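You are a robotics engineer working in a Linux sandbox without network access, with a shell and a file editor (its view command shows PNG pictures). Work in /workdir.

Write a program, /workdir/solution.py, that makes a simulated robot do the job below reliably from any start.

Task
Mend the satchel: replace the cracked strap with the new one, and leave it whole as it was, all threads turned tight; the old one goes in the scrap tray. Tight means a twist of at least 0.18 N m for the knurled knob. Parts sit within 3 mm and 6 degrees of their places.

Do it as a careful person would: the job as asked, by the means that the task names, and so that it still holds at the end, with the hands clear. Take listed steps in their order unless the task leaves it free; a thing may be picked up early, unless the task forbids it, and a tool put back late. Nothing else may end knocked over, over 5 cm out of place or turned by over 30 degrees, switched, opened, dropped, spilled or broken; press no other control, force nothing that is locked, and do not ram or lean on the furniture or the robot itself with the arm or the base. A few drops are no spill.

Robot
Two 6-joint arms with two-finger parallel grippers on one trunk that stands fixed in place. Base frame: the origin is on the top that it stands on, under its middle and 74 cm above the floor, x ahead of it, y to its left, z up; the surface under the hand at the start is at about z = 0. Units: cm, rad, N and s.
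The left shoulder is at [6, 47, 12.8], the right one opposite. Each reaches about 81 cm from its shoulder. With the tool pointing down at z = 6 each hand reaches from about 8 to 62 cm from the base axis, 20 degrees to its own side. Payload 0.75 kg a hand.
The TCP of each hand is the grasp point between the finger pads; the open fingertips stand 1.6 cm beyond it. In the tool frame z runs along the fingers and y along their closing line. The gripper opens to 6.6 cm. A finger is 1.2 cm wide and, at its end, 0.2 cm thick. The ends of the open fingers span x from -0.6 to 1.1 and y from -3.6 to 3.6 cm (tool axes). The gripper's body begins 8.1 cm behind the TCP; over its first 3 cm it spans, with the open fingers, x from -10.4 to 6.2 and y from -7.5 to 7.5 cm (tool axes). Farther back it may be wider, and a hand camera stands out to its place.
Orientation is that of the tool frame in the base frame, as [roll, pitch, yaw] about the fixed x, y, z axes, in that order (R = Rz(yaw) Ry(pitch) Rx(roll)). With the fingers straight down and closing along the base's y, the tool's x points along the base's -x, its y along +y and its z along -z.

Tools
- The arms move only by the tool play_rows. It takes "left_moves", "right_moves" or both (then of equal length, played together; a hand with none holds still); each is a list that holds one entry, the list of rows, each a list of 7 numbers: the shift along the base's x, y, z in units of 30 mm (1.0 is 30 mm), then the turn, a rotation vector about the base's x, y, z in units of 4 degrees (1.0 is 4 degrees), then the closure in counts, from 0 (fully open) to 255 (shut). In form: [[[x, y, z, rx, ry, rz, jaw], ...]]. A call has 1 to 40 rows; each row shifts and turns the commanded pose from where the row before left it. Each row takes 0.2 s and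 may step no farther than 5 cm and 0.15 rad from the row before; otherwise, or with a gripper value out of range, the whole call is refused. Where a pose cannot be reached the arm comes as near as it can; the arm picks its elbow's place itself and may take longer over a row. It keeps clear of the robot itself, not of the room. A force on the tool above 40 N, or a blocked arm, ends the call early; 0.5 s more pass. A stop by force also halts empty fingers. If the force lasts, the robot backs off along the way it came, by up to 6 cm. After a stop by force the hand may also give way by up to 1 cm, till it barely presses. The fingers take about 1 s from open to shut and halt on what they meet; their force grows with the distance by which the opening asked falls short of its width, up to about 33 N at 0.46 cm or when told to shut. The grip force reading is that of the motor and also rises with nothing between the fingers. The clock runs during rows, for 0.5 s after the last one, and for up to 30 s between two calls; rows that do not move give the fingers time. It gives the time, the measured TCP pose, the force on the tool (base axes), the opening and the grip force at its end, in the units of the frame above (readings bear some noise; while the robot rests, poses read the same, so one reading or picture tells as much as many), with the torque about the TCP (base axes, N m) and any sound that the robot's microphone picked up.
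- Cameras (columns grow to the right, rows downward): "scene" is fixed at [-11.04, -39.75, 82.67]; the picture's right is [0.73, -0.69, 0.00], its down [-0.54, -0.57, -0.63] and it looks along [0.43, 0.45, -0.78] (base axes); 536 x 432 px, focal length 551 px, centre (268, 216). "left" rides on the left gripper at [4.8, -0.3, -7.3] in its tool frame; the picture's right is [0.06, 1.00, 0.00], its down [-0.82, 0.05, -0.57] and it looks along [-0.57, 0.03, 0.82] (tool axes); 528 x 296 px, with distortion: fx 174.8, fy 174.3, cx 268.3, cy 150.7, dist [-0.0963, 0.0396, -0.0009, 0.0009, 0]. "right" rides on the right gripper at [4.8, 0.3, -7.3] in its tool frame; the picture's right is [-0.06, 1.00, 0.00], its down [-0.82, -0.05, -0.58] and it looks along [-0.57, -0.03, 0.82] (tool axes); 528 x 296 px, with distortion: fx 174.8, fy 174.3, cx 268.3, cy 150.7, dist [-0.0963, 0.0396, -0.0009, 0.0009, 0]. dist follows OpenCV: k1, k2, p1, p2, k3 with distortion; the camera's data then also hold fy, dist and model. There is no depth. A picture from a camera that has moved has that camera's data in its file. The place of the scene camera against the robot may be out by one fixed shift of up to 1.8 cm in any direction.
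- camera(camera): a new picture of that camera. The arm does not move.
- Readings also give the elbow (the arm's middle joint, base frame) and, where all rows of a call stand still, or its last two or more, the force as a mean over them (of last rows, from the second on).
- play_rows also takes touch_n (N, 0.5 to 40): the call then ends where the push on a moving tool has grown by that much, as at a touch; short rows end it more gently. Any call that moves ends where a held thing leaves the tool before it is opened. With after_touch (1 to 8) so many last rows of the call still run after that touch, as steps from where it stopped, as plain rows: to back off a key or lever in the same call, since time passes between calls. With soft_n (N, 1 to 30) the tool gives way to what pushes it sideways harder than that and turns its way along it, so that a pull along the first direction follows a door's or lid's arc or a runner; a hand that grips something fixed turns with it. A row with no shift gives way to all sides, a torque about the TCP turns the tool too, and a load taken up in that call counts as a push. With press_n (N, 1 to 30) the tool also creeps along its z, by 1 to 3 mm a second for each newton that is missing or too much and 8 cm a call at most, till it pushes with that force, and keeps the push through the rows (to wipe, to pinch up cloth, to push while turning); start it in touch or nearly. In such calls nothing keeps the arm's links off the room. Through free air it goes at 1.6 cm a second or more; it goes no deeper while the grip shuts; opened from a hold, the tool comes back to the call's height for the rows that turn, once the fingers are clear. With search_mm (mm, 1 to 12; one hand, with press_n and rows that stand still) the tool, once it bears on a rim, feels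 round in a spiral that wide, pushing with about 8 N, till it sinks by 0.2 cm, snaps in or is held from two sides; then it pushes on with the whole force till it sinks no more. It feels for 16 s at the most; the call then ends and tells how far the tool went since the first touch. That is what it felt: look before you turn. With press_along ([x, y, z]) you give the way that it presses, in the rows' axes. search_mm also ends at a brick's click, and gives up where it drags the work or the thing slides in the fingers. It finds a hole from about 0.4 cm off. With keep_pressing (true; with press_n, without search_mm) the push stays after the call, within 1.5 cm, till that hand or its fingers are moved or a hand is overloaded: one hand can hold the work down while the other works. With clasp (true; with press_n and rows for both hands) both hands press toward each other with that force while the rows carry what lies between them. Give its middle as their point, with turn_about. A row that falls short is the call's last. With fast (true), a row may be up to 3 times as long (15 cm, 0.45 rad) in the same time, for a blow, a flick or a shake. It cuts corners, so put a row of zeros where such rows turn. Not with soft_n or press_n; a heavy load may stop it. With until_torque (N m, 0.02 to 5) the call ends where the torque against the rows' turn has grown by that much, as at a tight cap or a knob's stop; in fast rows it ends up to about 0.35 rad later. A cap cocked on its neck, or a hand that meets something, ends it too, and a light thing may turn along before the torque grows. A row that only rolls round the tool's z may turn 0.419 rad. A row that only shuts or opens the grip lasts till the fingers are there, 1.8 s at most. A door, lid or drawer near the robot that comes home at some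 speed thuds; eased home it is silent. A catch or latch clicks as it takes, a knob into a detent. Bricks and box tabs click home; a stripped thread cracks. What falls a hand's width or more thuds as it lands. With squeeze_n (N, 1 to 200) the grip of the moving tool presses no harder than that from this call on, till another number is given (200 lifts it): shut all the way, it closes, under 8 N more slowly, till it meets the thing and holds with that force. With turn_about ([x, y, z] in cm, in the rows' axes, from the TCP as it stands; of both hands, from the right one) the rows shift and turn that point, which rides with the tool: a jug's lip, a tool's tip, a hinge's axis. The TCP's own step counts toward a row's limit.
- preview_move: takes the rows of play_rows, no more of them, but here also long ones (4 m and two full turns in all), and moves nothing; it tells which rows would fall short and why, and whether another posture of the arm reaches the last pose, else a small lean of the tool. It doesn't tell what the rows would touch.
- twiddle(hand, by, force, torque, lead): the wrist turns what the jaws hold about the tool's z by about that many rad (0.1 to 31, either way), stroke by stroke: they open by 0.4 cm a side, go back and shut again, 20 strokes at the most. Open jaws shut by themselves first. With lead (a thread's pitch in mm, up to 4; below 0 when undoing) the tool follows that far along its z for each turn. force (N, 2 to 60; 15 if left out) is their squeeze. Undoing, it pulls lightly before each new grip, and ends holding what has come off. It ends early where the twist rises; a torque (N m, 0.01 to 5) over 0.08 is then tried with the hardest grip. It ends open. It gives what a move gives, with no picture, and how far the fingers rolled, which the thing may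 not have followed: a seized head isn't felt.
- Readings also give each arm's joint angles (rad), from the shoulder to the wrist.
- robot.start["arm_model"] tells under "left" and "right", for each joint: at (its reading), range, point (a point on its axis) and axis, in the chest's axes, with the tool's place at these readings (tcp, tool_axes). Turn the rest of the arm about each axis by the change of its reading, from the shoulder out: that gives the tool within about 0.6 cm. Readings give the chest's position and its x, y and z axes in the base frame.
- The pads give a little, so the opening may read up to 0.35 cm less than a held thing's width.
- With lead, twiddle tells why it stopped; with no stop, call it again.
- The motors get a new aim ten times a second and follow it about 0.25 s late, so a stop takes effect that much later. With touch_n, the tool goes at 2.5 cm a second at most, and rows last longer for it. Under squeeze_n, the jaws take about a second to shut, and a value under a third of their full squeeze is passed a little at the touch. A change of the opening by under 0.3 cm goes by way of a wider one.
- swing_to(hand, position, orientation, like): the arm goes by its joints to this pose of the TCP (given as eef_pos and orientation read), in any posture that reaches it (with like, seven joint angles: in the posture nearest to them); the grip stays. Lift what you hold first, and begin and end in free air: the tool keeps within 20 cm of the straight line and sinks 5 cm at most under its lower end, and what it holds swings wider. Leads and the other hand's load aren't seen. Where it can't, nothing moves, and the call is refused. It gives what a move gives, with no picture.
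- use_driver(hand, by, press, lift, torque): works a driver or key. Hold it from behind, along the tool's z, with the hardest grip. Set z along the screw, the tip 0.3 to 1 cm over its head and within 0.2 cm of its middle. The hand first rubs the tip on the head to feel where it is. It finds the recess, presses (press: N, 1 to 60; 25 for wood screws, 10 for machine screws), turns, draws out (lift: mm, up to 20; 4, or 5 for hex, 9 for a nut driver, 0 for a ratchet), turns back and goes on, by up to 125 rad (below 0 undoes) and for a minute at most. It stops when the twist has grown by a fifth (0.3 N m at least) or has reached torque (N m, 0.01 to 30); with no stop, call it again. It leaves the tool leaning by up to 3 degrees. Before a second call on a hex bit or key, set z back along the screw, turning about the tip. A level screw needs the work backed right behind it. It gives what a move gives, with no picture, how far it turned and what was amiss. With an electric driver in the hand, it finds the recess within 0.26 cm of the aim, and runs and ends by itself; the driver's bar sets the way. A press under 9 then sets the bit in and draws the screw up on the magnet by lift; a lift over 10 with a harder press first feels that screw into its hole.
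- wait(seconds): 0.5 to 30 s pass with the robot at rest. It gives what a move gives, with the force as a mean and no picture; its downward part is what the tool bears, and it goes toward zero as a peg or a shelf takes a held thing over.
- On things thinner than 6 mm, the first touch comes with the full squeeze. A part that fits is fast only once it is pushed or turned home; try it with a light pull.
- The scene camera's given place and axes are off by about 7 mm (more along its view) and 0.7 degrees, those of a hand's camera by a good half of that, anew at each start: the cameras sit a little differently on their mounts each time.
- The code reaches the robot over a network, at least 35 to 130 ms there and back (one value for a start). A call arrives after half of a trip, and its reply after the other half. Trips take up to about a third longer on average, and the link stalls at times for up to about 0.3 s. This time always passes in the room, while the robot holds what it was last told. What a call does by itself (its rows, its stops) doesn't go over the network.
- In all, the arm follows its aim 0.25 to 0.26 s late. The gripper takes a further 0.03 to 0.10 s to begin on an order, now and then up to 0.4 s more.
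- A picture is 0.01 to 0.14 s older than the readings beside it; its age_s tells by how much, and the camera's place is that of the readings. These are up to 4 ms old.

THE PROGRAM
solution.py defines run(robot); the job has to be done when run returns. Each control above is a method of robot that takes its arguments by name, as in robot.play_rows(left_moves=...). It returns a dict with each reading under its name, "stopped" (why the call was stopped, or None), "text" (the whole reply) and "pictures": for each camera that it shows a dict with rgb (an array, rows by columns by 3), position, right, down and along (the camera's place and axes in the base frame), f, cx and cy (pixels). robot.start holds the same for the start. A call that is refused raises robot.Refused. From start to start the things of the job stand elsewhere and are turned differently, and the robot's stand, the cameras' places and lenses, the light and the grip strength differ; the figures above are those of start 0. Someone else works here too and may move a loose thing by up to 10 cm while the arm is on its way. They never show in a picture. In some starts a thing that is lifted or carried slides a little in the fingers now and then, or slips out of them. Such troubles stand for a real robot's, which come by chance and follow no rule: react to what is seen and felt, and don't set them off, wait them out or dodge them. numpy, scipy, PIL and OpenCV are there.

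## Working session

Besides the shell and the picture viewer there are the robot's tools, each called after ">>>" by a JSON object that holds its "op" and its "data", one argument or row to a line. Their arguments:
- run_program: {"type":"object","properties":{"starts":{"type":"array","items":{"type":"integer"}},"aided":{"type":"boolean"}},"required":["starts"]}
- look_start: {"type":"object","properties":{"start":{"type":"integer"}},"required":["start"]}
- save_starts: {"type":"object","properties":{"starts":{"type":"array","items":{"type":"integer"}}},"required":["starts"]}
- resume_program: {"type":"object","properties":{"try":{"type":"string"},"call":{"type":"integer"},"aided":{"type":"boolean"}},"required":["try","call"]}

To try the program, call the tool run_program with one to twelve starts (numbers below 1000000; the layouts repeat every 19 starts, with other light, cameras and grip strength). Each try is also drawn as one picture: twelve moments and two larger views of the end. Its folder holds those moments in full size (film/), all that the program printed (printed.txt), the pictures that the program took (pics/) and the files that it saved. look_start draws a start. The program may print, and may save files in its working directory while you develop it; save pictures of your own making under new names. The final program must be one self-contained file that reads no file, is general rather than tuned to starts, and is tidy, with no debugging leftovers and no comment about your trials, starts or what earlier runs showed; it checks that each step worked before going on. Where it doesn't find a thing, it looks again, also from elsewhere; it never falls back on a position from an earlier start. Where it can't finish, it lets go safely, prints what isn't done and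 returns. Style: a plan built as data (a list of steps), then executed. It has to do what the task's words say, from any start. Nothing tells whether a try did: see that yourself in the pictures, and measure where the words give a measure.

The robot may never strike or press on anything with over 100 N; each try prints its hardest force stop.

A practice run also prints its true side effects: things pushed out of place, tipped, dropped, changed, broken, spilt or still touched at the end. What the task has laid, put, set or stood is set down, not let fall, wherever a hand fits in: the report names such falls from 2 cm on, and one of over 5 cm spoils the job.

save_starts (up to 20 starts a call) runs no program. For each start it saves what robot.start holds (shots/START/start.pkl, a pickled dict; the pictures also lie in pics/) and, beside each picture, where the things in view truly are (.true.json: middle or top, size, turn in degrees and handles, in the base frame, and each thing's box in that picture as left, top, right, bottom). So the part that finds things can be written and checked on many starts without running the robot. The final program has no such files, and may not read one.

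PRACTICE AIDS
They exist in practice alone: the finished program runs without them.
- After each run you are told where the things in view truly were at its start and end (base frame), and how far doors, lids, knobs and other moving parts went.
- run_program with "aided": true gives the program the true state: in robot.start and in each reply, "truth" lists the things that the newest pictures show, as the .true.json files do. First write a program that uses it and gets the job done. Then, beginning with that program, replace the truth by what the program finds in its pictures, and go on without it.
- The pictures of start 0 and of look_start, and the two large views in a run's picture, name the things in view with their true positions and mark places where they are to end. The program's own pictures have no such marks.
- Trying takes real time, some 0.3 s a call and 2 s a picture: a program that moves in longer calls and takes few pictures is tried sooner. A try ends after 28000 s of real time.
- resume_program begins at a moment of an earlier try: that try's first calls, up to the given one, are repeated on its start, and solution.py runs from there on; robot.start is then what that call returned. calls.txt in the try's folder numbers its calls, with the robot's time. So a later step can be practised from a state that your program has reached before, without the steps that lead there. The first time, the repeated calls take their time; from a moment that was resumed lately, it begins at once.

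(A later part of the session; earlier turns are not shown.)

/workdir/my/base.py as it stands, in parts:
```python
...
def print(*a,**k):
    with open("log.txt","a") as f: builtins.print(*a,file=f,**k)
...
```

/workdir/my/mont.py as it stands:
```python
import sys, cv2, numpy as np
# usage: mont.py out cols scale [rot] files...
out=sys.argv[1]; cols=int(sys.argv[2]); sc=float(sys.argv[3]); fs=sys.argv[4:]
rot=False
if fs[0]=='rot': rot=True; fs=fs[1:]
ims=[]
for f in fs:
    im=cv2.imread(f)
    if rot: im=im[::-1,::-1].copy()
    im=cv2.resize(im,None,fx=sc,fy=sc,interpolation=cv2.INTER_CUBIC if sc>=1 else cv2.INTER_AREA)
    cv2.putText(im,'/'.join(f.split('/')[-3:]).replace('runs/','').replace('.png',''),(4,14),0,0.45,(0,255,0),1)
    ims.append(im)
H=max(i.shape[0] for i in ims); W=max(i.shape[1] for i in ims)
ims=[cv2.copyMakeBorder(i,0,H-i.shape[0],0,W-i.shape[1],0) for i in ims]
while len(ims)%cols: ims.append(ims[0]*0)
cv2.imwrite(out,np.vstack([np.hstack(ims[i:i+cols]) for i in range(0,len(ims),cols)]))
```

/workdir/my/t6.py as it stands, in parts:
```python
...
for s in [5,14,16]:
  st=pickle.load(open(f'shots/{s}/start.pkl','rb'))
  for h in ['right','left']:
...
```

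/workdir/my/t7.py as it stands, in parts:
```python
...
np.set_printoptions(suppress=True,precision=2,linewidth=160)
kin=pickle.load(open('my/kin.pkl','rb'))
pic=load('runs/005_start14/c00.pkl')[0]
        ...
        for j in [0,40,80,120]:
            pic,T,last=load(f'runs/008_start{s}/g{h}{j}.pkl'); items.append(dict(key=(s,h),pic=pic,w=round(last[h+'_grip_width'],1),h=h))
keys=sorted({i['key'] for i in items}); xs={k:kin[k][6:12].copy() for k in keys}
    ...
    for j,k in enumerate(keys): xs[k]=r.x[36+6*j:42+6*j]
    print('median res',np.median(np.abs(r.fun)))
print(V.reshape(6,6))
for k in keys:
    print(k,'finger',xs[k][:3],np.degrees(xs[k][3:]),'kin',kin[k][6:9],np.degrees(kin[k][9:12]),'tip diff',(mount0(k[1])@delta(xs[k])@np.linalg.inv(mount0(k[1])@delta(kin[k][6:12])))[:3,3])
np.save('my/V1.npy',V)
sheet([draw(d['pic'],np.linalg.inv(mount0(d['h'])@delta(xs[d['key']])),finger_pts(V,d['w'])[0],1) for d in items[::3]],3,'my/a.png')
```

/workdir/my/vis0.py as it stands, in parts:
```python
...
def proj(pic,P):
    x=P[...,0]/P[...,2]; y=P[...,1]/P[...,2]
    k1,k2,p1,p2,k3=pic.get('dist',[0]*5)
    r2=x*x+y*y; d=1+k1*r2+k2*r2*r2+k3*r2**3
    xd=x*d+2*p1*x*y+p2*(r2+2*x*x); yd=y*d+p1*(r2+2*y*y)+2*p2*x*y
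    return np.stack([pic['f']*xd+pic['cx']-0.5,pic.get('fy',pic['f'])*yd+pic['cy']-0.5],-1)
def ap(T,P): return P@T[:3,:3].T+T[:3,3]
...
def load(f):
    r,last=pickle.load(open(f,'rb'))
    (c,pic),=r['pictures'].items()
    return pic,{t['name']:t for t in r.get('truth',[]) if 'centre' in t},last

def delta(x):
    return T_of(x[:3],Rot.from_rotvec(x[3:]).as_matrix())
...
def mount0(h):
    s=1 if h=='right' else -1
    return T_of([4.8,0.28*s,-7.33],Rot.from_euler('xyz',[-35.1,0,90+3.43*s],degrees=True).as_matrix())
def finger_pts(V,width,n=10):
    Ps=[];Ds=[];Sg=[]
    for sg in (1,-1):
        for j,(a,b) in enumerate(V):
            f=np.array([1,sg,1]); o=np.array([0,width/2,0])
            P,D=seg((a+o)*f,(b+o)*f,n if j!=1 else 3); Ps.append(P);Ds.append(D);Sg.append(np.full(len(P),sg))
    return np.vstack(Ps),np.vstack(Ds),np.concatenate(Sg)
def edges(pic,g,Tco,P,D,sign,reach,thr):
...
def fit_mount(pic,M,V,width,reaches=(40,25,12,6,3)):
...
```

```bash
cd /workdir; cat > my/t9.py <<'E'
import sys; sys.path.insert(0,'my')
import vis0
from vis0 import *
np.set_printoptions(suppress=True,precision=3,linewidth=160)
kin=pickle.load(open('my/kin.pkl','rb'))
V=np.load('my/V1.npy')[:3].copy()
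V[0,0]=V[0,1]+(V[0,0]-V[0,1])*1.5; V[2,1]=V[2,0]+(V[2,1]-V[2,0])*1.35
items=[]
for s in [5,14,16]:
    for h in ['right','left']:
        for j in [0,40,80,120]:
            pic,T,last=load(f'runs/008_start{s}/g{h}{j}.pkl'); items.append(dict(key=(s,h),pic=pic,w=round(last[h+'_grip_width'],1),h=h))
keys=sorted({i['key'] for i in items}); xs={k:kin[k][6:12].copy() for k in keys}
free=np.ones((3,2,3)); free[0,:,2]=0; free[1,:,0]=0; free[1,:,2]=0; free[2,:,2]=0
for it,reach in enumerate([8,4,3,2]):
    for d in items:
        P,D,sg=finger_pts(V,d['w'],14); g=d['pic']['rgb'].max(2).astype(np.float32)
        d['q'],d['n'],d['ok']=edges(d['pic'],g,np.linalg.inv(mount0(d['h'])@delta(xs[d['key']])),P,D,sg*1.0,reach,0.45)
    def f(x):
        Vv=V+x[:18].reshape(3,2,3)*free; o=[]
        for d in items:
            P=finger_pts(Vv,d['w'],14)[0]; j=keys.index(d['key'])
            o.append(((proj(d['pic'],ap(np.linalg.inv(mount0(d['h'])@delta(x[18+6*j:24+6*j])),P[d['ok']]))-d['q'][d['ok']])*d['n'][d['ok']]).sum(1))
        return np.r_[np.concatenate(o),x[:18]*.3,np.concatenate([(x[18+6*j:24+6*j]-kin[k][6:12])*[5,5,5,200,200,200] for j,k in enumerate(keys)])]
    r=least_squares(f,np.r_[np.zeros(18),np.concatenate([xs[k] for k in keys])],loss='soft_l1',f_scale=0.5,max_nfev=40)
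    V=V+r.x[:18].reshape(3,2,3)*free
    for j,k in enumerate(keys): xs[k]=r.x[18+6*j:24+6*j]
    print('median res',np.median(np.abs(r.fun)),np.percentile(np.abs(r.fun),90))
print(V.reshape(3,6))
for k in keys:
    print(k,'finger',xs[k][:3],np.degrees(xs[k][3:]),'kin',kin[k][6:9],np.degrees(kin[k][9:12]),'tip diff',(mount0(k[1])@delta(xs[k])@np.linalg.inv(mount0(k[1])@delta(kin[k][6:12])))[:3,3])
np.save('my/V2.npy',V)
X=[]
for s in range(59):
    st=pickle.load(open(f'shots/{s}/start.pkl','rb'))
    for h in ['left','right']:
        x,ok,q,n,rms=fit_mount(st['pictures'][h],mount0(h),V,6.6); X.append(np.r_[x[:3],np.degrees(x[3:]),ok.sum(),rms])
X=np.array(X); print(X.mean(0),X.std(0),X.min(0),X.max(0),sep='\n'); print(np.sort(X[:,6])[:20])
E
python3 my/t9.py
```

```text
median res 0.06760109025174757 0.22691322140438666
median res 0.05763396376665815 0.16856279538984895
median res 0.05562039219530327 0.16289830123648008
median res 0.055555023872822504 0.163986079568455
[[ 1.611  1.928 -2.35   0.908  0.318  1.216]
 [ 0.613  0.003  1.535  0.229 -0.011  1.504]
 [-0.335  0.054  0.934 -1.943  0.504 -3.425]]
(5, 'left') finger [0.067 0.014 0.381] [-0.254  0.203 -0.087] kin [ 0.096 -0.048  0.524] [-0.24  -0.015 -0.016] tip diff [ 0.029 -0.    -0.154]
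(5, 'right') finger [0.268 0.285 0.165] [-0.489 -0.338 -0.225] kin [0.264 0.372 0.03 ] [-0.468 -0.27  -0.145] tip diff [-0.009 -0.008  0.158]
(14, 'left') finger [ 0.356 -0.263  0.428] [ 0.433 -0.049 -0.415] kin [ 0.419 -0.322  0.54 ] [ 0.431 -0.39  -0.146] tip diff [ 0.013 -0.014 -0.125]
(14, 'right') finger [-0.138  0.265  0.223] [-0.204 -0.343 -0.458] kin [-0.131  0.239  0.276] [-0.128 -0.299 -0.166] tip diff [ 0.001 -0.016 -0.064]
(16, 'left') finger [ 0.011 -0.103  1.151] [-0.036  0.445  0.341] kin [ 0.011 -0.054  1.079] [-0.049  0.346  0.165] tip diff [0.001 0.014 0.088]
(16, 'right') finger [ 0.343 -0.692 -0.968] [ 0.094 -0.105 -0.019] kin [ 0.344 -0.742 -0.901] [ 0.059 -0.017  0.002] tip diff [ 0.003 -0.015 -0.08 ]
[-0.008  0.024  0.001 -0.02  -0.022  0.033 44.89   0.181]
[0.231 0.278 0.526 0.166 0.413 0.348 2.755 0.091]
[-0.575 -1.423 -1.013 -0.536 -3.882 -0.585 21.     0.055]
[ 0.711  0.559  1.986  0.53   0.725  2.826 46.     0.507]
[21. 36. 37. 37. 41. 43. 43. 43. 43. 43. 44. 44. 44. 44. 44. 44. 44. 44. 44. 44.]
```

```bash
mkdir -p /workdir/src; cd /workdir/src; cat > a_geom.py <<'E'
import cv2
import numpy as np
from scipy.optimize import least_squares
from scipy.spatial.transform import Rotation

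X, Y, Z = np.eye(3)
DEG = np.pi / 180


def pose(position=(0, 0, 0), turn=(0, 0, 0)):
    """A rigid motion from a shift and a rotation vector or matrix."""
    turn = np.asarray(turn, float)
    t = np.eye(4)
    t[:3, :3] = turn if turn.ndim == 2 else cv2.Rodrigues(turn)[0]
    t[:3, 3] = position
    return t


def nudge(v):
    return pose(v[:3], v[3:6])


def inv(t):
    return pose(-t[:3, :3].T @ t[:3, 3], t[:3, :3].T)


def carry(t, points):
    return np.asarray(points, float) @ t[:3, :3].T + t[:3, 3]


def gap(a, b):
    """Shift and rotation vector, in base axes, that take pose b to pose a."""
    return np.r_[a[:3, 3] - b[:3, 3], Rotation.from_matrix(a[:3, :3] @ b[:3, :3].T).as_rotvec()]


def moved(t, v):
    """Pose t shifted, and turned about its own origin, in base axes."""
    v = np.r_[v, np.zeros(6 - len(v))]
    return pose(t[:3, 3] + v[:3], nudge(v)[:3, :3] @ t[:3, :3])


def heading(t):
    return np.arctan2(t[1, 0], t[0, 0])


def wrap(angle):
    return (angle + np.pi) % (2 * np.pi) - np.pi


def norm(v):
    return float(np.linalg.norm(v))


def squared(axes):
    """The rotation nearest to three rounded axes."""
    u, _, vt = np.linalg.svd(np.array(axes, float).T)
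    return u @ vt


def line(a, b, n):
    """Rows of point and direction along a straight edge."""
    a, b = np.array(a, float), np.array(b, float)
    share = (np.arange(n)[:, None] + 0.5) / n
    return np.hstack([a + (b - a) * share, np.tile((b - a) / norm(b - a), (n, 1))])


def arc(centre, radius, first, last, n):
    """Rows of point and direction along a level arc, its angles in degrees."""
    a = (first + (last - first) * (np.arange(n) + 0.5) / n) * DEG
    out = np.stack([np.cos(a), np.sin(a), 0 * a], 1)
    return np.hstack([centre + radius * out, np.sign(last - first) * np.cross(Z, out)])


def mirrored(curve):
    """A curve and its image across y = 0, both running the same way round."""
    return np.vstack([curve, curve * [1, -1, 1, -1, 1, -1]])


DOWN = pose(turn=np.diag([-1.0, 1.0, -1.0]))

FLAP_Z = 6.0
STITCHES = mirrored(np.vstack([
    line((-2.55, 2.3, 0), (-2.55, 9.95, 0), 16), arc((0.25, 9.95, 0), 2.8, 180, 90, 8),
    line((0.25, 12.75, 0), (7.7, 12.75, 0), 13), line((8.0, 12.4, 0), (8.0, 0, 0), 18),
    line((-9.02, 1.5, -0.34), (-9.02, 10.65, -0.34), 16), arc((-7.02, 10.65, -0.34), 2.0, 180, 90, 6),
    line((-7.02, 12.65, -0.34), (-2.2, 12.65, -0.34), 8)]))
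FINGER = np.vstack([line((1.611, 1.928, -2.35), (0.908, 0.318, 1.216), 14),
                    line((0.613, 0.003, 1.535), (0.229, -0.011, 1.504), 3),
                    line((-0.335, 0.054, 0.934), (-1.943, 0.504, -3.425), 14)])
E
cat > b_view.py <<'E'


class View:
    """One picture with its lens and the camera's pose in the base frame."""

    def __init__(self, picture):
        self.rgb = np.asarray(picture["rgb"], np.float32)
        self.focal = np.array([picture["f"], picture.get("fy", picture["f"])])
        self.centre = np.array([picture["cx"], picture["cy"]]) - 0.5
        self.dist = picture.get("dist", np.zeros(5))
        self.pose = pose(picture["position"], squared([picture[k] for k in ("right", "down", "along")]))

    def project(self, points):
        """Pixels of points in the camera's frame."""
        x, y = np.moveaxis(points[..., :2] / np.maximum(points[..., 2:], 0.1), -1, 0)
        k1, k2, p1, p2, k3 = self.dist
        r2 = x * x + y * y
        radial = 1 + r2 * (k1 + r2 * (k2 + r2 * k3))
        bent = np.stack([x * radial + 2 * p1 * x * y + p2 * (r2 + 2 * x * x),
                         y * radial + p1 * (r2 + 2 * y * y) + 2 * p2 * x * y], -1)
        return bent * self.focal + self.centre

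    def inside(self, pixels, margin=3):
        size = np.array(self.rgb.shape[1::-1])
        return ((pixels > margin) & (pixels < size - 1 - margin)).all(-1)

    def sample(self, image, pixels):
        flat = np.clip(pixels, -9, 9999).reshape(len(pixels), -1, 2).astype(np.float32)
        values = cv2.remap(image, flat, None, cv2.INTER_LINEAR, borderMode=cv2.BORDER_REPLICATE)
        return values.reshape(pixels.shape[:-1] + image.shape[2:])

    def profiles(self, image, place, curve, reach, spread=2):
        """Image values across a model curve, in half-pixel steps from its left to its right."""
        pixels = self.project(carry(place, curve[:, :3]))
        along = self.project(carry(place, curve[:, :3] + 0.02 * curve[:, 3:])) - pixels
        along /= np.linalg.norm(along, axis=1, keepdims=True) + 1e-9
        across = along[:, ::-1] * [-1, 1]
        steps = np.arange(-2 * reach, 2 * reach + 1) / 2
        grid = (pixels[:, None, None] + steps[:, None, None] * across[:, None, None]
                + np.arange(-spread, spread + 1)[:, None] * along[:, None, None])
        return pixels, across, self.sample(image, grid).mean(2)

    def misses(self, place, marks):
        """How far, in pixels, the model lies beside the marks (rows: point, pixel, normal)."""
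        return ((self.project(carry(place, marks[:, :3])) - marks[:, 3:5]) * marks[:, 5:7]).sum(1)

    def stitches(self, place, curve, reach):
        """Marks on the thin bright lines nearest to a model curve."""
        pixels, across, rows = self.profiles(self.rgb[..., 1] + self.rgb[..., 2] + 20, place, curve, reach + 3, 3)
        rise = np.log(rows[:, 6:-6] / np.maximum(rows[:, :-12], rows[:, 12:]))
        best = rise.argmax(1) + 6
        near = np.take_along_axis(rows, best[:, None] + np.arange(-5, 6), 1)
        floor = 0.6 * near[:, [0, -1]].max(1) + 0.4 * near.max(1)
        weight = np.maximum(near - floor[:, None], 0) + 1e-9
        offset = (best + weight @ np.arange(-5, 6) / weight.sum(1)) / 2 - reach - 3
        found = pixels + offset[:, None] * across
        keep = (rise.max(1) > 0.25) & self.inside(found) & self.inside(pixels)
        return np.hstack([curve[:, :3], found, across])[keep]

    def finger_edges(self, place, width, reach):
        """Marks where the dark fingers end."""
        curve = mirrored(FINGER + [0, width / 2, 0, 0, 0, 0])
        pixels, across, rows = self.profiles(self.rgb.max(2) + 8, place, curve, reach + 4)
        rise = np.log(rows[:, 12:-4] / rows[:, 4:-12]) * (rows[:, 4:-12] < 80)
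        best = rise.argmax(1) + 9
        weight = np.maximum(np.diff(np.take_along_axis(rows, best[:, None] + np.arange(-6, 7), 1)), 0) ** 2 + 1e-9
        offset = (best + weight @ (np.arange(12) - 5.5) / weight.sum(1)) / 2 - reach - 4
        found = pixels + offset[:, None] * across
        return np.hstack([curve[:, :3], found, across])[(rise.max(1) > 0.45) & self.inside(found)]


def settle_fit(view, place_of, marks_of, mean, cov, reaches, start=None, noise=0.35):
    """Fit parameters with a Gaussian prior so that a model lies on its marks in a picture.

    Returns the parameters, their covariance and the marks that agree."""
    root = np.linalg.cholesky(cov)
    u = np.zeros(len(mean)) if start is None else np.linalg.solve(root, start - mean)
    for reach in reaches:
        marks = marks_of(place_of(mean + root @ u), reach)
        scale = max(reach / 5, 0.5)
        for _ in range(3):
            miss = view.misses(place_of(mean + root @ u), marks)
            slope = np.stack([view.misses(place_of(mean + root @ (u + 1e-3 * e)), marks) - miss
                              for e in np.eye(len(u))], 1) / 1e-3
            weight = 1 / (1 + (miss / scale) ** 2) / (2 * noise * scale) ** 2
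            info = np.eye(len(u)) + slope.T @ (weight[:, None] * slope)
            u = u - np.linalg.solve(info, u + slope.T @ (weight * miss))
    fitted = mean + root @ u
    return fitted, root @ np.linalg.inv(info) @ root.T, marks[np.abs(view.misses(place_of(fitted), marks)) < 1.2]
E
cat > c_arm.py <<'E'


class Trouble(Exception):
    """A step did not work."""


JOINTS = [0, 1, 3, 4, 5, 6]
PLAY = np.array([7, 14, 13, 5, 5, 6]) * 1e-3
OFFSETS, MOUNT, SATCHEL, SLACK = slice(0, 6), slice(6, 12), slice(12, 15), slice(15, 21)
SLACK_SD = np.r_[[0.06] * 3, [0.12 * DEG] * 3]


class Arm:
    """One arm: its kinematics, what its camera has taught about its errors, and its moves."""

    def __init__(self, robot, side):
        self.robot, self.side = robot, side
        start = robot.start
        model = start["arm_model"][side]
        chest = pose(start["chest position"], squared(start["chest axes"]))
        self.zero = np.array(model["at"])[JOINTS]
        self.limits = np.array(model["range"])[JOINTS]
        self.pivots = carry(chest, np.array(model["point"])[JOINTS])
        axes = np.array(model["axis"])[JOINTS] @ chest[:3, :3].T
        self.axes = axes / np.linalg.norm(axes, axis=1, keepdims=True)
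        self.home = chest @ pose(model["tcp"], squared(model["tool_axes"]))
        self.jaw = 0
        self.take(start)
        self.aim = self.q.copy()
        self.mount = inv(self.forward(self.q)) @ View(start["pictures"][side]).pose
        self.state = np.zeros(21)
        self.cov = np.diag(np.r_[np.array([1, 1.2, 1.2, 2.5, 2.5, 2.5]) * DEG, [0.5] * 3, [0.3 * DEG] * 3,
                                 [5, 5, 0.3], SLACK_SD] ** 2)

    def links(self, q):
        frames = [np.eye(4)]
        for pivot, axis, angle in zip(self.pivots, self.axes, q - self.zero):
            turn = cv2.Rodrigues(axis * angle)[0]
            frames.append(frames[-1] @ pose(pivot - turn @ pivot, turn))
        return frames

    def forward(self, q):
        return self.links(q)[-1] @ self.home

    def jacobian(self, q):
        frames = self.links(q)
        tcp = (frames[-1] @ self.home)[:3, 3]
        axes = np.array([f[:3, :3] @ a for f, a in zip(frames, self.axes)])
        pivots = np.array([carry(f, p) for f, p in zip(frames, self.pivots)])
        return np.hstack([np.cross(axes, tcp - pivots), axes]).T

    def inverse(self, target, q):
        """Joint angles near q for a pose, or None if it is out of reach."""
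        for _ in range(40):
            miss = gap(target, self.forward(q))
            if np.abs(miss).max() < 1e-5:
                return q
            step = np.linalg.lstsq(self.jacobian(q), miss, rcond=1e-5)[0]
            q = q + step * min(1, 0.3 / np.abs(step).max())
        return None

    def take(self, reply):
        """Keep the readings of a reply."""
        self.reply = reply
        read = pose(reply[self.side + "_eef_pos"],
                    Rotation.from_euler("xyz", reply[self.side + "_orientation"]).as_matrix())
        angles = np.array(reply[self.side + "_joint angles"])[JOINTS]
        both = np.vstack([self.jacobian(angles) / np.r_[[0.015] * 3, [6e-4] * 3][:, None], np.eye(6) / 1e-3])
        miss = gap(read, self.forward(angles)) / np.r_[[0.015] * 3, [6e-4] * 3]
        self.q = angles + np.linalg.lstsq(both, np.r_[miss, np.zeros(6)], rcond=None)[0]
        self.width = reply[self.side + "_grip_width"]
        self.force = np.array(reply[self.side + "_contact_force"])
        return reply

    def tool(self, state=None):
        """Where the tool truly is."""
        state = self.state if state is None else state
        return moved(self.forward(self.q + state[OFFSETS]), state[SLACK])

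    def camera(self, state=None):
        state = self.state if state is None else state
        return self.tool(state) @ self.mount @ nudge(state[MOUNT])

    def satchel(self, state=None):
        x, y, yaw = (self.state if state is None else state)[SATCHEL]
        return pose((x, y, FLAP_Z), yaw * Z)

    def forget(self, part, mean, sd):
        self.state[part] = mean
        self.cov[part, :] = self.cov[:, part] = 0
        self.cov[part, part] = np.diag(np.square(sd))

    def angles_for(self, target, seed=None):
        """The joint readings at which the tool is truly at a pose, or None."""
        seed = self.q if seed is None else seed
        q = self.inverse(moved(target, -self.state[SLACK]), seed + self.state[OFFSETS])
        return None if q is None else q - self.state[OFFSETS]

    def picture(self):
        view = View(self.robot.camera(camera=self.side)["pictures"][self.side])
        view.pose = self.camera()
        return view

    def fit_mount(self, view):
        """Learn from the fingers' outline how the camera sits on the hand."""
        def place_of(v):
            return inv(self.mount @ nudge(v))

        def marks_of(place, reach):
            return view.finger_edges(place, self.width, reach)

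        prior = np.diag(np.r_[[0.5] * 3, [0.3 * DEG] * 3] ** 2)
        fits = [settle_fit(view, place_of, marks_of, np.zeros(6), prior, (30, 20, 12, 6, 3), np.r_[0, 0, z, 0, 0, 0])
                for z in (0, -0.9, 0.9)]
        mount, cov, marks = max(fits, key=lambda fit: len(fit[2]))
        if len(marks) < 48:
            return False
        self.forget(MOUNT, mount, np.zeros(6))
        self.cov[MOUNT, MOUNT] = cov
        return True

    def fit_satchel(self, view, wide=False):
        """Learn from the stitching where the hand is against the satchel."""
        def place_of(state):
            return inv(self.camera(state)) @ self.satchel(state)

        def marks_of(place, reach):
            return view.stitches(place, STITCHES, reach)

        self.forget(SLACK, 0, SLACK_SD)
        self.cov[SATCHEL, SATCHEL] += np.diag([0.02, 0.02, 0.05 * DEG]) ** 2
        if wide:
            draws = np.random.default_rng(0).multivariate_normal(self.state, self.cov / 2, 11)
            fits = [settle_fit(view, place_of, marks_of, self.state, self.cov, (24, 16, 10, 6, 3, 3), start)
                    for start in [self.state, *draws]]
        else:
            fits = [settle_fit(view, place_of, marks_of, self.state, self.cov, (8, 5, 3, 3))]
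        state, cov, marks = max(fits, key=lambda fit: len(fit[2]))
        self.seen = len(marks)
        if len(marks) < (70 if wide else 35):
            return False
        self.state, self.cov = state, cov
        view.pose = self.camera()
        return True

    def play(self, aims, **options):
        """Send the command through a list of joint angles, one row each."""
        poses = [self.forward(q) for q in [self.aim, *aims]]
        steps = [gap(b, a) for a, b in zip(poses, poses[1:])]
        rows = [[*map(float, s[:3] / 3), *map(float, s[3:] / (4 * DEG)), self.jaw] for s in steps]
        reply = self.take(self.robot.play_rows(**{self.side + "_moves": [rows]}, **options))
        self.aim = self.q.copy() if reply["stopped"] else aims[-1]
        return reply

    def glide(self, target, pace=2.5, **options):
        """Move the tool in a straight line to a true pose."""
        here = self.tool()
        way = gap(target, here)
        n = int(np.ceil(max(norm(way[:3]) / pace, norm(way[3:]) / 0.09, 0.7) * 1.5))
        aims, q = [], self.q
        for share in (1 - np.cos(np.pi * np.arange(1, n + 1) / n)) / 2:
            q = self.angles_for(moved(here, way * share), q)
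            if q is None:
                raise Trouble(f"the {self.side} arm cannot reach {np.round(target[:3, 3])}")
            aims.append(q)
        for i in range(0, n, 40):
            reply = self.play(aims[i:i + 40], **options)
            if reply["stopped"]:
                break
        return reply

    def grip(self, width, **options):
        self.jaw = int(np.clip(round(255 * (1 - width / 6.6)), 0, 255))
        return self.play([self.aim], **options)
E
cat > dev.py <<'E'


import pickle, builtins
np.set_printoptions(suppress=True, precision=2, linewidth=170)
def log(*a):
    with open("log.txt", "a") as f: builtins.print(*a, file=f)
def e6(v): return np.r_[v[:3], v[3:] / DEG]
def truth(reply): return {t['name']: t for t in reply.get('truth', []) if 'centre' in t}
def tlog(reply,*names):
    for n,t in truth(reply).items():
        if any(k in n for k in names): log('    true',n,t['centre'],t['yaw'],t['tilt'],t['foot_top_z'])
def snap(arm, name, wide=False):
    r = arm.robot.camera(camera=arm.side); view = View(r['pictures'][arm.side]); view.pose = arm.camera()
    ok = arm.fit_satchel(view, wide)
    log('snap', name, ok, arm.seen, 'tool in satchel', e6(gap(inv(arm.satchel()) @ arm.tool(), DOWN)), 'w', arm.width)
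    tlog(r,'knob','cracked','new')
    pickle.dump(dict(pic=r['pictures'][arm.side], cam=arm.camera(), tool=arm.tool(), sat=arm.satchel(), truth=truth(r), width=arm.width, ok=ok), open(name + '.pkl', 'wb'))
    cv2.imwrite(name + '.png', r['pictures'][arm.side]['rgb'][..., ::-1])
    return view
def boot(robot, side='right'):
    arms = {h: Arm(robot, h) for h in ('left', 'right')}
    k = truth(robot.start)['knurled knob']
    for h, s in (('left', 1), ('right', -1)):
        a = arms[h]; a.take(arms['left'].reply)
        a.glide(pose((32, 26 * s, 22)) @ DOWN)
        log(h, 'mount', a.fit_mount(a.picture()), e6(a.state[MOUNT]))
        a.forget(SATCHEL, [*k['centre'][:2], (k['yaw'] + 90) * DEG], [1, 1, 0.05])
    a = arms[side]; s = 1 if side == 'left' else -1
    a.glide(moved(a.satchel() @ pose((-2, 0, 14)) @ DOWN, [0, 3 * s, 0]))
    snap(a, 'b0', True)
    return arms
E
cat > x1.py <<'E'
def run(robot):
    arms = boot(robot); a = arms['right']
    rng = np.random.default_rng(0)
    for method in 'ABC':
        for trial in range(7):
            T = moved(a.satchel() @ pose((0, 0, 5)) @ DOWN, rng.normal(0, 1, 6) * [.7, .7, .5, .02, .02, .02])
            a.glide(T); qt = a.angles_for(T); out = []
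            s = np.sign(np.linalg.solve(a.jacobian(qt), [0, 0, -1, 0, 0, 0]) + 1e-3)
            lead = s * PLAY if method == 'A' else np.zeros(6)
            for it in range(5):
                if method == 'A':
                    c = qt + lead
                    a.play([c - 2.6 * PLAY * s] * 2 + [c - PLAY * s, c - 0.6 * PLAY * s, c - 0.3 * PLAY * s, c, c])
                    lead = lead + (qt - a.q)
                elif method == 'B':
                    c = qt + lead
                    a.play([c + PLAY * s * m for m in (1.8, 1.8, -1.6, -1.6, 1.4, 1.4, -1.3, -1.3, 1.2, 1.2, -1.1, -1.1, 1, 1, -.9, -.9, .8, .8, -.7, -.7, 0)])
                    lead = lead + (qt - a.q)
                else:
                    c = qt + lead
                    a.play([c + PLAY * s * m for m in (2.4, -2.2, 2., -1.9, 1.8, -1.7, 1.6, -1.5, 1.4, -1.3, 1.2, -1.1, 1, -.9, .8, -.7, 0)])
                    lead = lead + (qt - a.q)
                out.append(np.round(gap(a.tool(), T)[:3] * 10, 1))
            log(method, *out, (a.q - qt) * 1e3, 'lead', np.round(lead * 1e3))
E
cat a_geom.py b_view.py c_arm.py dev.py x1.py > ../solution.py
```

```text
(no output)
```

>>> {"op": "run_program", "data": {
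  "starts": [5],
  "aided": true
}}

```text
start 5: the program crashed; ended at 260 s after 92 calls; force stops 0; side effects: none; picture: runs/010_start5/film.png
truly, at the start (base frame, cm): leather satchel middle [29.7, -1.2, 3.6], turned -86.0 degrees; new strap middle [22.3, -29.0, 1.4], turned 18.0 degrees; knurled knob middle [26.7, -1.4, 7.2], turned -86.0 degrees; cracked strap middle [24.1, -1.6, 6.6], turned -86.0 degrees; scrap tray top [20.7, 24.0, 0.4], turned -91.0 degrees; strap rest middle [29.1, -27.1, 0.9], turned -73.0 degrees; leaflet middle [53.9, -5.2, 13.3], turned -90.0 degrees; scrap tray middle [20.7, 24.0, 1.3], turned -91.0 degrees
truly, at the end (base frame, cm): leather satchel middle [29.7, -1.2, 3.6], turned -86.0 degrees; new strap middle [22.3, -29.0, 1.4], turned 18.0 degrees; knurled knob middle [26.7, -1.4, 7.2], turned -86.0 degrees; cracked strap middle [24.1, -1.6, 6.6], turned -86.0 degrees; scrap tray top [20.7, 24.0, 0.4], turned -91.0 degrees; scrap tray middle [20.7, 24.0, 1.3], turned -91.0 degrees; leaflet middle [53.9, -5.2, 13.3], turned -90.0 degrees; strap rest middle [29.1, -27.1, 0.9], turned -73.0 degrees; leaflet middle [29.9, 65.5, 13.3], turned -90.0 degrees
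Traceback (most recent call last):
  File "solution.py", line 404, in run
    a.play([c + PLAY * s * m for m in (2.4, -2.2, 2., -1.9, 1.8, -1.7, 1.6, -1.5, 1.4, -1.3, 1.2, -1.1, 1, -.9, .8, -.7, 0)])
    ~~~~~~^^^^^^^^^^^^^^^^^^^^^^^^^^^^^^^^^^^^^^^^^^^^^^^^^^^^^^^^^^^^^^^^^^^^^^^^^^^^^^^^^^^^^^^^^^^^^^^^^^^^^^^^^^^^^^^^^^^
  File "solution.py", line 329, in play
    reply = self.take(self.robot.play_rows(**{self.side + "_moves": [rows]}, **options))
                      ~~~~~~~~~~~~~~~~~~~~^^^^^^^^^^^^^^^^^^^^^^^^^^^^^^^^^^^^^^^^^^^^^
Refused: row 2 steps farther than a row can; nothing moved
```

```bash
cd /workdir; cat $(ls -d runs/* | tail -1)/log.txt
```

```text
left mount True [ 0.16 -0.    0.41 -0.15  0.25 -0.09]
right mount True [ 0.33  0.29  0.11 -0.29 -0.2  -0.24]
snap b0 False 66 tool in satchel [-2.09 -3.37 13.93 -0.5   0.01 -0.11] w 6.59
    true new strap [22.3, -29.0, 1.4] 18.0 0 [0.8, 2.0]
    true knurled knob [26.7, -1.4, 7.2] -86.0 0 [6.4, 8.0]
    true cracked strap [24.1, -1.6, 6.6] -86.0 0 [6.0, 7.2]
A [-3.7 -3.4 -8.8] [0.6 1.  0.3] [-0.2  0.5  1.2] [ 0.8 -0.1 -0. ] [-0.  -0.6 -0.2] [-1.31 -4.23  7.66  2.06 -6.08 -1.2 ] lead [  5.  16. -17.   4.  15.   2.]
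A [-3.  -2.3 -8.3] [-0.3 -0.2 -0.2] [ 0.3 -1.3 -2.1] [0.5 0.4 2. ] [ 0.3  0.4 -0.5] [ 2.42  2.32 -2.24 -6.55  0.08  2.76] lead [  4.  15. -20.   8.  16.   2.]
A [-2.1 -3.3 -6.9] [-0.2  0.5 -0.7] [ 0.4 -0.9 -0.3] [-0.2  0.5  1.4] [ 0.1 -0.2 -0.9] [-1.23 -0.25  3.52  2.06 -4.   -1.52] lead [  5.  16. -16.   8.  13.   2.]
A [-2.  -3.2 -8.9] [1.  1.4 1.2] [ 0.3 -1.  -0.9] [-0.8 -0.   0.8] [-0.4  0.3  0.1] [ 0.78  2.33 -4.24  0.27  4.39  2.56] lead [  5.  14. -13.   6.  12.   1.]
A [-1.8 -2.8 -7.5] [-0.1 -1.  -1.5] [-0.1 -0.2  0.6] [0.4 1.4 0.3] [-0.6 -0.7 -0.4] [ 0.75 -5.22 10.11 -0.8  -7.26  0.13] lead [  5.  14. -16.   8.  12.  -0.]
A [ -1.4  -4.9 -10.3] [0.9 2.3 3.5] [-1.4 -0.8 -1.5] [0.7 0.5 1.5] [ 0.8 -1.2 -0.3] [-3.4  -2.99  5.95  2.47 -3.35 -7.84] lead [ 10.  16. -15.   4.  12.  10.]
A [-0.2 -4.1 -9. ] [-1.   0.8  1.2] [ 0.9 -0.4  0.8] [-0.4  1.1 -0.8] [-0.4  0.4  0.4] [ 0.97  0.48 -2.07 -0.07  1.63  2.66] lead [ 7. 11. -7.  5.  8.  3.]
B [ 1.3 -3.2 -6.1] [ 1.1  0.4 -1.2] [0.3 1.  4.7] [-0.5  0.1 -1. ] [-0.6  1.7  0.2] [ 2.24  1.45 -3.25  0.53 -2.68  0.74] lead [ 1. -2. -7.  4. 13. -3.]
B [ 1.4 -1.7 -7.9] [1.3 0.4 4. ] [-0.9  0.7  2.5] [-0.1 -0.4 -4.4] [-1.2 -0.7  2.8] [ 0.24 -7.74  3.86  3.47  2.05  2.45] lead [ 1. -0. -9.  5.  4. -1.]
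B [ 1.4 -1.7 -2.8] [ 2.   1.1 -2.3] [-2.6 -2.  -0.8] [-0.2  1.9  2.2] [ 0.5 -1.8 -2.3] [-1.76  1.22  5.72 -1.27  0.06 -2.78] lead [ 0. -6. -9.  9.  4.  0.]
B [ 2.2 -2.2 -3.5] [-0.2  1.7  2.4] [ 0.3 -0.  -3.4] [-0.5 -2.2 -1.2] [-0.1  2.4  2.7] [ 1.66 -1.22 -7.22  1.1  -1.86  2.44] lead [ 0. -8.  3.  8. -1. -4.]
B [ 2.4 -0.5 -6.6] [-0.1  0.5 -0.9] [-0.5  0.2  6.8] [ 0.3  0.3 -1.6] [-0.4 -1.5 -4.9] [-0.39  1.21 14.64 -0.49 -8.89  4.64] lead [  1. -11.  -5.   7.   6.  -1.]
B [ 3.2 -1.3 -6.2] [-1.   3.1  4.9] [-0.6 -0.7 -0.2] [ 1.6 -3.2 -2.1] [-2.5  1.7  1. ] [ 5.6  -4.04  3.34  0.68 -6.16  3.53] lead [-1. -3. -4.  6.  5. -2.]
B [ 2.6  0.8 -1.9] [-0.5  1.2  0.8] [-1.  -1.9 -2.4] [ 2.3  2.4 -1.5] [-0.7 -2.   3.6] [ -0.41 -14.51  12.84   0.37  -3.12  -0.84] lead [ 1. -8.  9.  9. -2. -4.]
```

```bash
cd /workdir/src; sed -i 's/(70 if wide else 35)/(55 if wide else 35)/' c_arm.py; cat >> c_arm.py <<'E'

    def settle(self, target, within=0.06, tries=7, towards=-Z):
        """Come to a pose finely: every joint arrives from the same side, so its friction repeats."""
        goal = self.angles_for(target)
        if goal is None:
            raise Trouble(f"the {self.side} arm cannot reach {np.round(target[:3, 3])}")
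        sense = np.sign(np.linalg.solve(self.jacobian(goal), np.r_[towards, 0, 0, 0]) + 1e-3)
        if not np.array_equal(sense, self.sense):
            self.sense, self.lead = sense, sense * PLAY
        for attempt in range(tries):
            aim = goal + self.lead
            self.play([aim - share * PLAY * sense for share in (2.6, 2.6, 1, 0.6, 0.3, 0, 0)])
            miss = gap(self.tool(), target)
            self.lead = self.lead + (goal - self.q) * (1 if norm(miss[:3]) > 0.25 else 0.6)
            if norm(miss[:3] * [1, 1, 0.4]) < within * (1 + attempt / 5) and norm(miss[3:]) < 0.6 * DEG:
                break
        return miss
E
sed -i 's/^        self.jaw = 0$/        self.jaw, self.sense, self.lead = 0, None, None/' c_arm.py
cat > x2.py <<'E'
def run(robot):
    arms = boot(robot); a = arms['right']
    def at(u,v,z,yaw=0): return a.satchel() @ pose((u, v, z), yaw*DEG*Z) @ DOWN
    a.glide(at(-2,0,8)); snap(a,'b1')
    a.glide(at(0,0,4.5)); snap(a,'b2')
    log(e6(a.settle(at(0,0,4.5)))); snap(a,'b3')
    a.grip(4.0)
    a.glide(at(0,0,2.6)); log(e6(a.settle(at(0,0,2.3)))); snap(a,'b4')
    r=a.grip(0,squeeze_n=15); log(r['text']); snap(a,'b5')
    for i in range(4):
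        r=a.take(robot.twiddle(hand='right',by=-6.3,force=15,lead=-1.0)); log('\n'.join(l for l in r['text'].split('\n') if not l.startswith(('left','chest'))))
        snap(a,f'tw{i}')
        if a.width<2.8: break
E
cat a_geom.py b_view.py c_arm.py dev.py x2.py > ../solution.py
```

```text
(no output)
```

>>> {"op": "run_program", "data": {
  "starts": [5],
  "aided": true
}}

```text
start 5: the program ran to its end; ended at 155 s after 28 calls; force stops 0; side effects: sa old is still touched; sa knob is still touched; picture: runs/011_start5/film.png
truly, at the start (base frame, cm): leather satchel middle [29.7, -1.2, 3.6], turned -86.0 degrees; new strap middle [22.3, -29.0, 1.4], turned 18.0 degrees; knurled knob middle [26.7, -1.4, 7.2], turned -86.0 degrees; cracked strap middle [24.1, -1.6, 6.6], turned -86.0 degrees; scrap tray top [20.7, 24.0, 0.4], turned -91.0 degrees; strap rest middle [29.1, -27.1, 0.9], turned -73.0 degrees; leaflet middle [53.9, -5.2, 13.3], turned -90.0 degrees; scrap tray middle [20.7, 24.0, 1.3], turned -91.0 degrees
truly, at the end (base frame, cm): leather satchel middle [28.6, -2.4, 3.6], turned -93.0 degrees; new strap middle [22.3, -29.0, 1.4], turned 18.0 degrees; knurled knob middle [25.6, -2.2, 7.6], turned 100.0 degrees; cracked strap middle [22.9, -2.2, 6.6], turned -93.0 degrees; scrap tray top [20.7, 24.0, 0.4], turned -91.0 degrees; scrap tray middle [20.7, 24.0, 1.3], turned -91.0 degrees; strap rest middle [29.1, -27.1, 0.9], turned -73.0 degrees; leaflet middle [53.9, -5.2, 13.3], turned -90.0 degrees; leaflet middle [29.9, 65.5, 13.3], turned -90.0 degrees
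```

```bash
cd /workdir; D=$(ls -d runs/* | tail -1); grep -v "^left_\|^chest\|true new\|true crack" $D/log.txt; python3 my/mont.py my/a.png 3 1.1 $D/{b0,b3,b4,b5}.png $D/tw*.png
```

```text
left mount True [ 0.16 -0.    0.41 -0.15  0.25 -0.09]
right mount True [ 0.33  0.29  0.11 -0.29 -0.2  -0.23]
snap b0 True 67 tool in satchel [-1.2  -4.7  13.39 -4.97 -0.81 -0.09] w 6.59
    true knurled knob [26.7, -1.4, 7.2] -86.0 0 [6.4, 8.0]
snap b1 True 83 tool in satchel [-1.95 -0.16  8.38 -0.47 -0.9  -0.  ] w 6.59
    true knurled knob [26.7, -1.4, 7.2] -86.0 0 [6.4, 8.0]
snap b2 True 84 tool in satchel [-0.3   0.05  4.98  0.1  -0.56 -0.31] w 6.59
    true knurled knob [26.7, -1.4, 7.2] -86.0 0 [6.4, 8.0]
[-0.03  0.03 -0.    0.18  0.04  0.01]
snap b3 True 79 tool in satchel [-0.02  0.04  4.49  0.07 -0.    0.08] w 6.59
    true knurled knob [26.7, -1.4, 7.2] -86.0 0 [6.4, 8.0]
[-0.01 -0.01  0.04  0.03 -0.06  0.07]
snap b4 True 79 tool in satchel [ 0.01  0.03  2.36  0.   -0.09  0.04] w 4.0
    true knurled knob [26.7, -1.4, 7.2] -86.0 0 [6.4, 8.0]
time_s: 23.4
right_eef_pos: [25.99, -0.23, 8.89]
right_orientation: [3.049, -0.021, -3.091]
right_contact_force: [0.1, 0.7, 5.5]
right_mean force: [0.14, 0.57, 2.86]
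right_wrist_torque: [-0.12, 0.0, -0.07]
right_grip_width: 2.56
right_grip_force: 12.6
right_joint angles: [1.143, 0.527, 0.0, 1.278, 0.065, 1.265, 1.073]
right_elbow: [14.41, -28.6, 35.68]
right joints allow a turn about the tool's z of: [1.92, -4.014]
snap b5 True 76 tool in satchel [-0.06 -0.01  2.32 -0.09  0.06  0.18] w 2.56
    true knurled knob [26.7, -1.4, 7.2] -86.0 0 [6.4, 8.0]
time_s: 47.5
right_eef_pos: [25.62, -0.41, 9.06]
right_orientation: [-3.074, 0.028, 0.059]
right_contact_force: [-0.5, 0.0, -0.6]
right_mean force: [-0.28, -0.53, -0.59]
right_wrist_torque: [0.0, 0.02, 0.01]
right_grip_width: 4.02
right_grip_force: 0.1
right_joint angles: [1.15, 0.531, 0.0, 1.264, 0.058, 1.299, -2.065]
right_elbow: [14.32, -28.38, 35.7]
fingers rolled: -6.301
strokes: 3
snap tw0 False 28 tool in satchel [  -0.41   -0.17    2.51   -0.76   -2.25 -179.44] w 4.02
    true knurled knob [26.7, -1.5, 7.3] -99.0 0 [6.5, 8.1]
time_s: 81.0
right_eef_pos: [25.86, -0.6, 8.85]
right_orientation: [-3.083, 0.038, 0.049]
right_contact_force: [0.4, 1.5, -0.8]
right_mean force: [0.54, 1.02, 0.54]
right_wrist_torque: [-0.02, 0.01, -0.01]
right_grip_width: 3.94
right_grip_force: 0.1
right_joint angles: [1.143, 0.539, 0.0, 1.258, 0.063, 1.309, -2.063]
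right_elbow: [14.51, -28.37, 35.49]
fingers rolled: -6.301
strokes: 3
snap tw1 False 26 tool in satchel [ -0.2   -0.37   2.31   1.64   3.05 179.91] w 3.94
    true knurled knob [26.6, -1.8, 7.4] -100.0 0 [6.6, 8.2]
time_s: 114.7
right_eef_pos: [25.65, -0.99, 8.73]
right_orientation: [-3.089, 0.049, 0.054]
right_contact_force: [-0.9, -0.8, 0.2]
right_mean force: [-0.16, 0.01, 0.53]
right_wrist_torque: [-0.02, -0.03, -0.01]
right_grip_width: 3.92
right_grip_force: 0.0
right_joint angles: [1.141, 0.532, 0.0, 1.272, 0.07, 1.314, -2.072]
right_elbow: [14.48, -28.52, 35.6]
fingers rolled: -6.301
strokes: 3
snap tw2 False 19 tool in satchel [  -0.44   -0.75    2.21   -2.72   -3.68 -179.7 ] w 3.92
    true knurled knob [26.5, -2.1, 7.5] -98.0 0 [6.7, 8.3]
time_s: 154.7
right_eef_pos: [25.4, -0.84, 8.45]
right_orientation: [-3.102, 0.084, -0.28]
right_contact_force: [0.4, 0.4, 2.4]
right_mean force: [0.28, 0.23, 1.61]
right_wrist_torque: [-0.01, -0.05, 0.22]
right_grip_width: 3.15
right_grip_force: 14.8
right_joint angles: [1.138, 0.534, 0.0, 1.281, 0.091, 1.3, -1.747]
right_elbow: [14.59, -28.49, 35.6]
fingers rolled: -3.665
strokes: 2
stopped: the grip shut on nothing
snap tw3 False 7 tool in satchel [ -0.7   -0.6    1.89   3.48   2.92 161.1 ] w 3.15
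    true knurled knob [25.6, -2.2, 7.6] 100.0 0 [6.7, 8.4]
```

View /workdir/my/a.png

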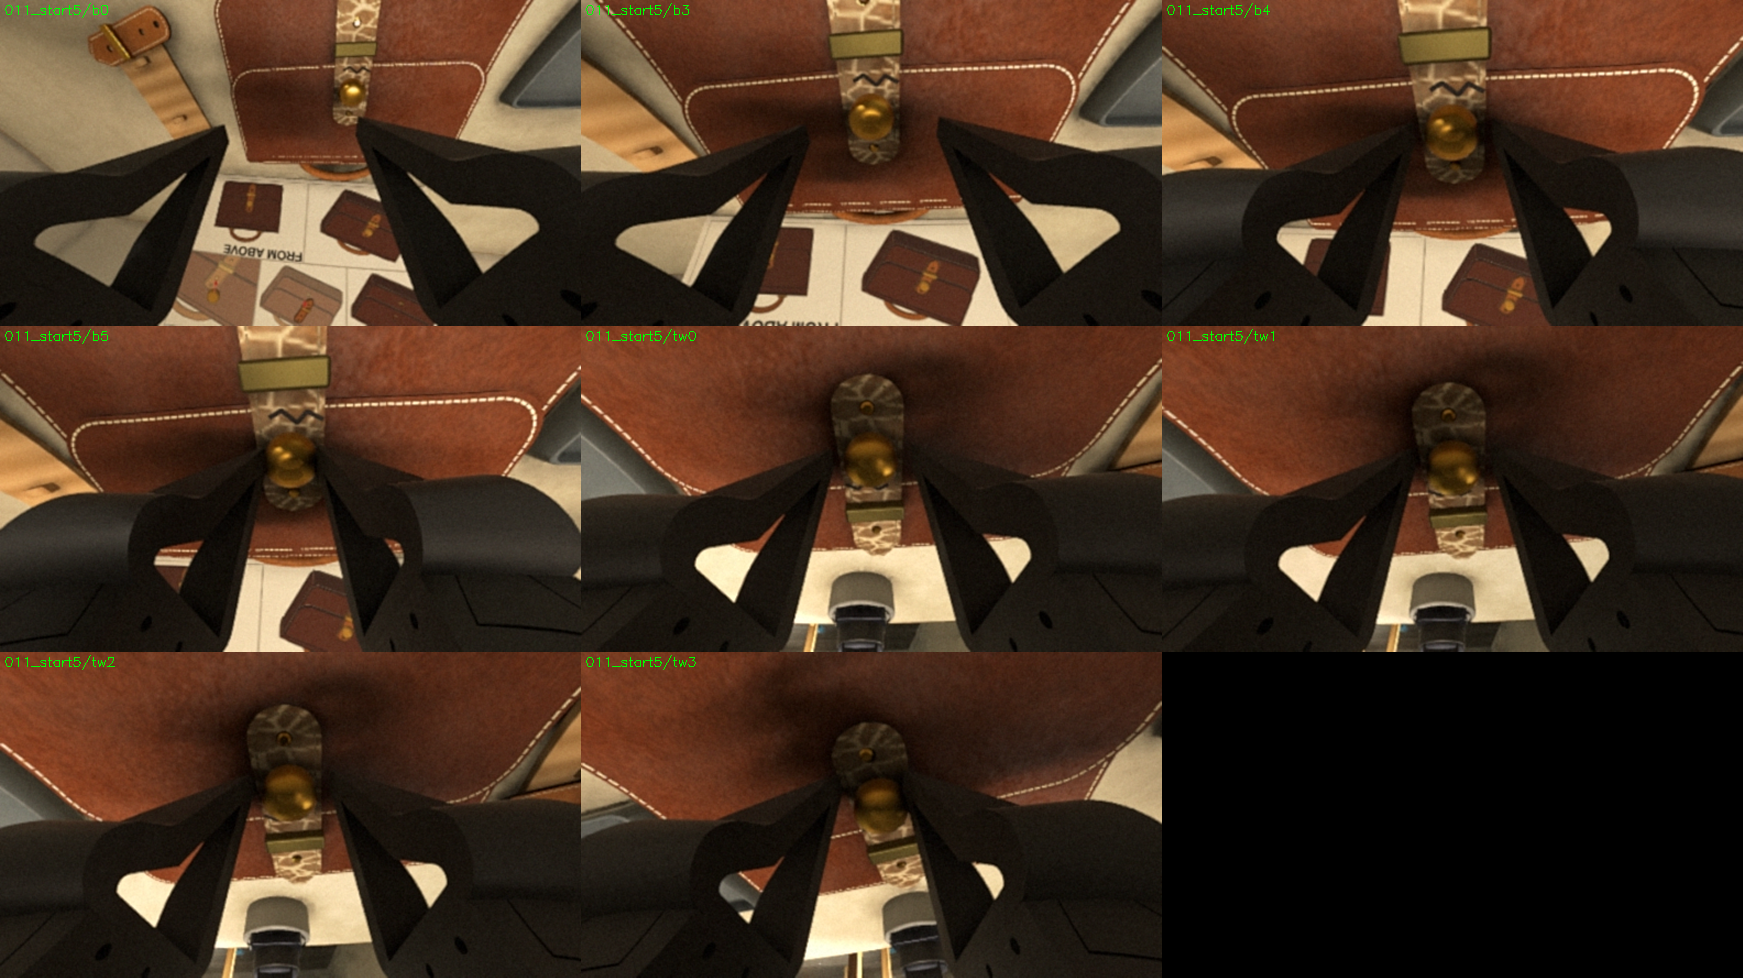

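```bash
cd /workdir/src; grep "true crack" ../runs/011_start5/log.txt | tail -5; cat >> c_arm.py <<'E'

    def anchor(self):
        """Name the commanded pose outright, in free air, so that it is known exactly."""
        here = self.forward(self.q)
        aim = self.q.copy()
        self.take(self.robot.swing_to(hand=self.side, position=here[:3, 3].tolist(),
                                      orientation=Rotation.from_matrix(here[:3, :3]).as_euler("xyz").tolist()))
        self.aim = aim

    def roll(self, angle, step=0.25, rise=0.0, **options):
        """Turn the last joint alone; a positive angle is clockwise from above."""
        n = int(np.ceil(abs(angle) / step))
        way = np.linalg.solve(self.jacobian(self.aim), np.r_[rise * Z, 0, 0, 0])
        way[5] += angle * self.clockwise
        return self.play([self.aim + way * (i + 1) / n for i in range(n)], **options)
E
sed -i 's/^        self.jaw, self.sense, self.lead = 0, None, None$/&\n        self.clockwise = np.sign(self.axes[5] @ self.home[:3, 2])/' c_arm.py
sed -i 's/^        a.glide(pose((32, 26 \* s, 22)) @ DOWN)/&; a.anchor()/' dev.py
cat >> dev.py <<'E'
def rl(a,tag):
    r=a.reply; h=a.side
    log('  ',tag,'t',r['time_s'],'tool',e6(gap(inv(a.satchel()) @ a.tool(), DOWN)),'lead',np.round((a.aim-a.q)*1e3),'F',r[h+'_contact_force'],'M',r[h+'_wrist_torque'],'w',a.width,r[h+'_grip_force'],r['stopped'] or '', {k:v for k,v in r.items() if 'sound' in k or 'heard' in k or 'mic' in k} or '')
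E
cat > x3.py <<'E'
def run(robot):
    arms = boot(robot); a = arms['right']
    log(robot.preview_move(right_moves=[[[0,0,0,0,0,0,0]]])['text'])
    def at(u,v,z,yaw=0): return a.satchel() @ pose((u, v, z), yaw*DEG*Z) @ DOWN
    a.glide(at(-2,0,8)); snap(a,'b1')
    a.glide(at(0,0,4.5)); a.grip(4.0); snap(a,'b2')
    log('clockwise',a.clockwise,a.q)
    for i in range(12):
        if i==0: a.glide(at(0,0,2.6))
        e=a.settle(at(0,0,2.3+0.05*i)); rl(a,'settled'); log(e6(e))
        a.play([a.q+(a.lead-a.sense*PLAY)]); rl(a,'centred')
        a.grip(0,squeeze_n=20); rl(a,'grip')
        if i==0:
            for j in range(10): a.roll(-0.03); rl(a,'loosen')
            a.roll(-2.84,rise=0.05)
        else: a.roll(-np.pi,rise=0.05)
        rl(a,'rolled')
        if i>4:
            aim=a.aim.copy(); up=np.linalg.solve(a.jacobian(aim), np.r_[Z*0.4, 0, 0, 0]); up+=np.sign(up)*PLAY*[0,1,1,0,1,0]
            z=a.tool()[2,3]; a.play([aim+up]*3); rl(a,'pull')
            if a.tool()[2,3]-z>0.3: 
                snap(a,'free'); break
            a.play([aim])
        a.grip(4.0); a.roll(np.pi); rl(a,'back'); snap(a,f's{i}')
    a.glide(moved(a.tool(),Z*3)); snap(a,'up')
E
cat a_geom.py b_view.py c_arm.py dev.py x3.py > ../solution.py
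```

```text
    true cracked strap [24.1, -1.5, 6.6] -86.0 0 [5.9, 7.2]
    true cracked strap [24.0, -1.7, 6.6] -86.0 0 [6.0, 7.2]
    true cracked strap [24.0, -2.0, 6.6] -86.0 0 [6.0, 7.2]
    true cracked strap [23.9, -2.3, 6.6] -85.0 0 [6.0, 7.2]
    true cracked strap [22.9, -2.2, 6.6] -93.0 0 [5.9, 7.2]
```

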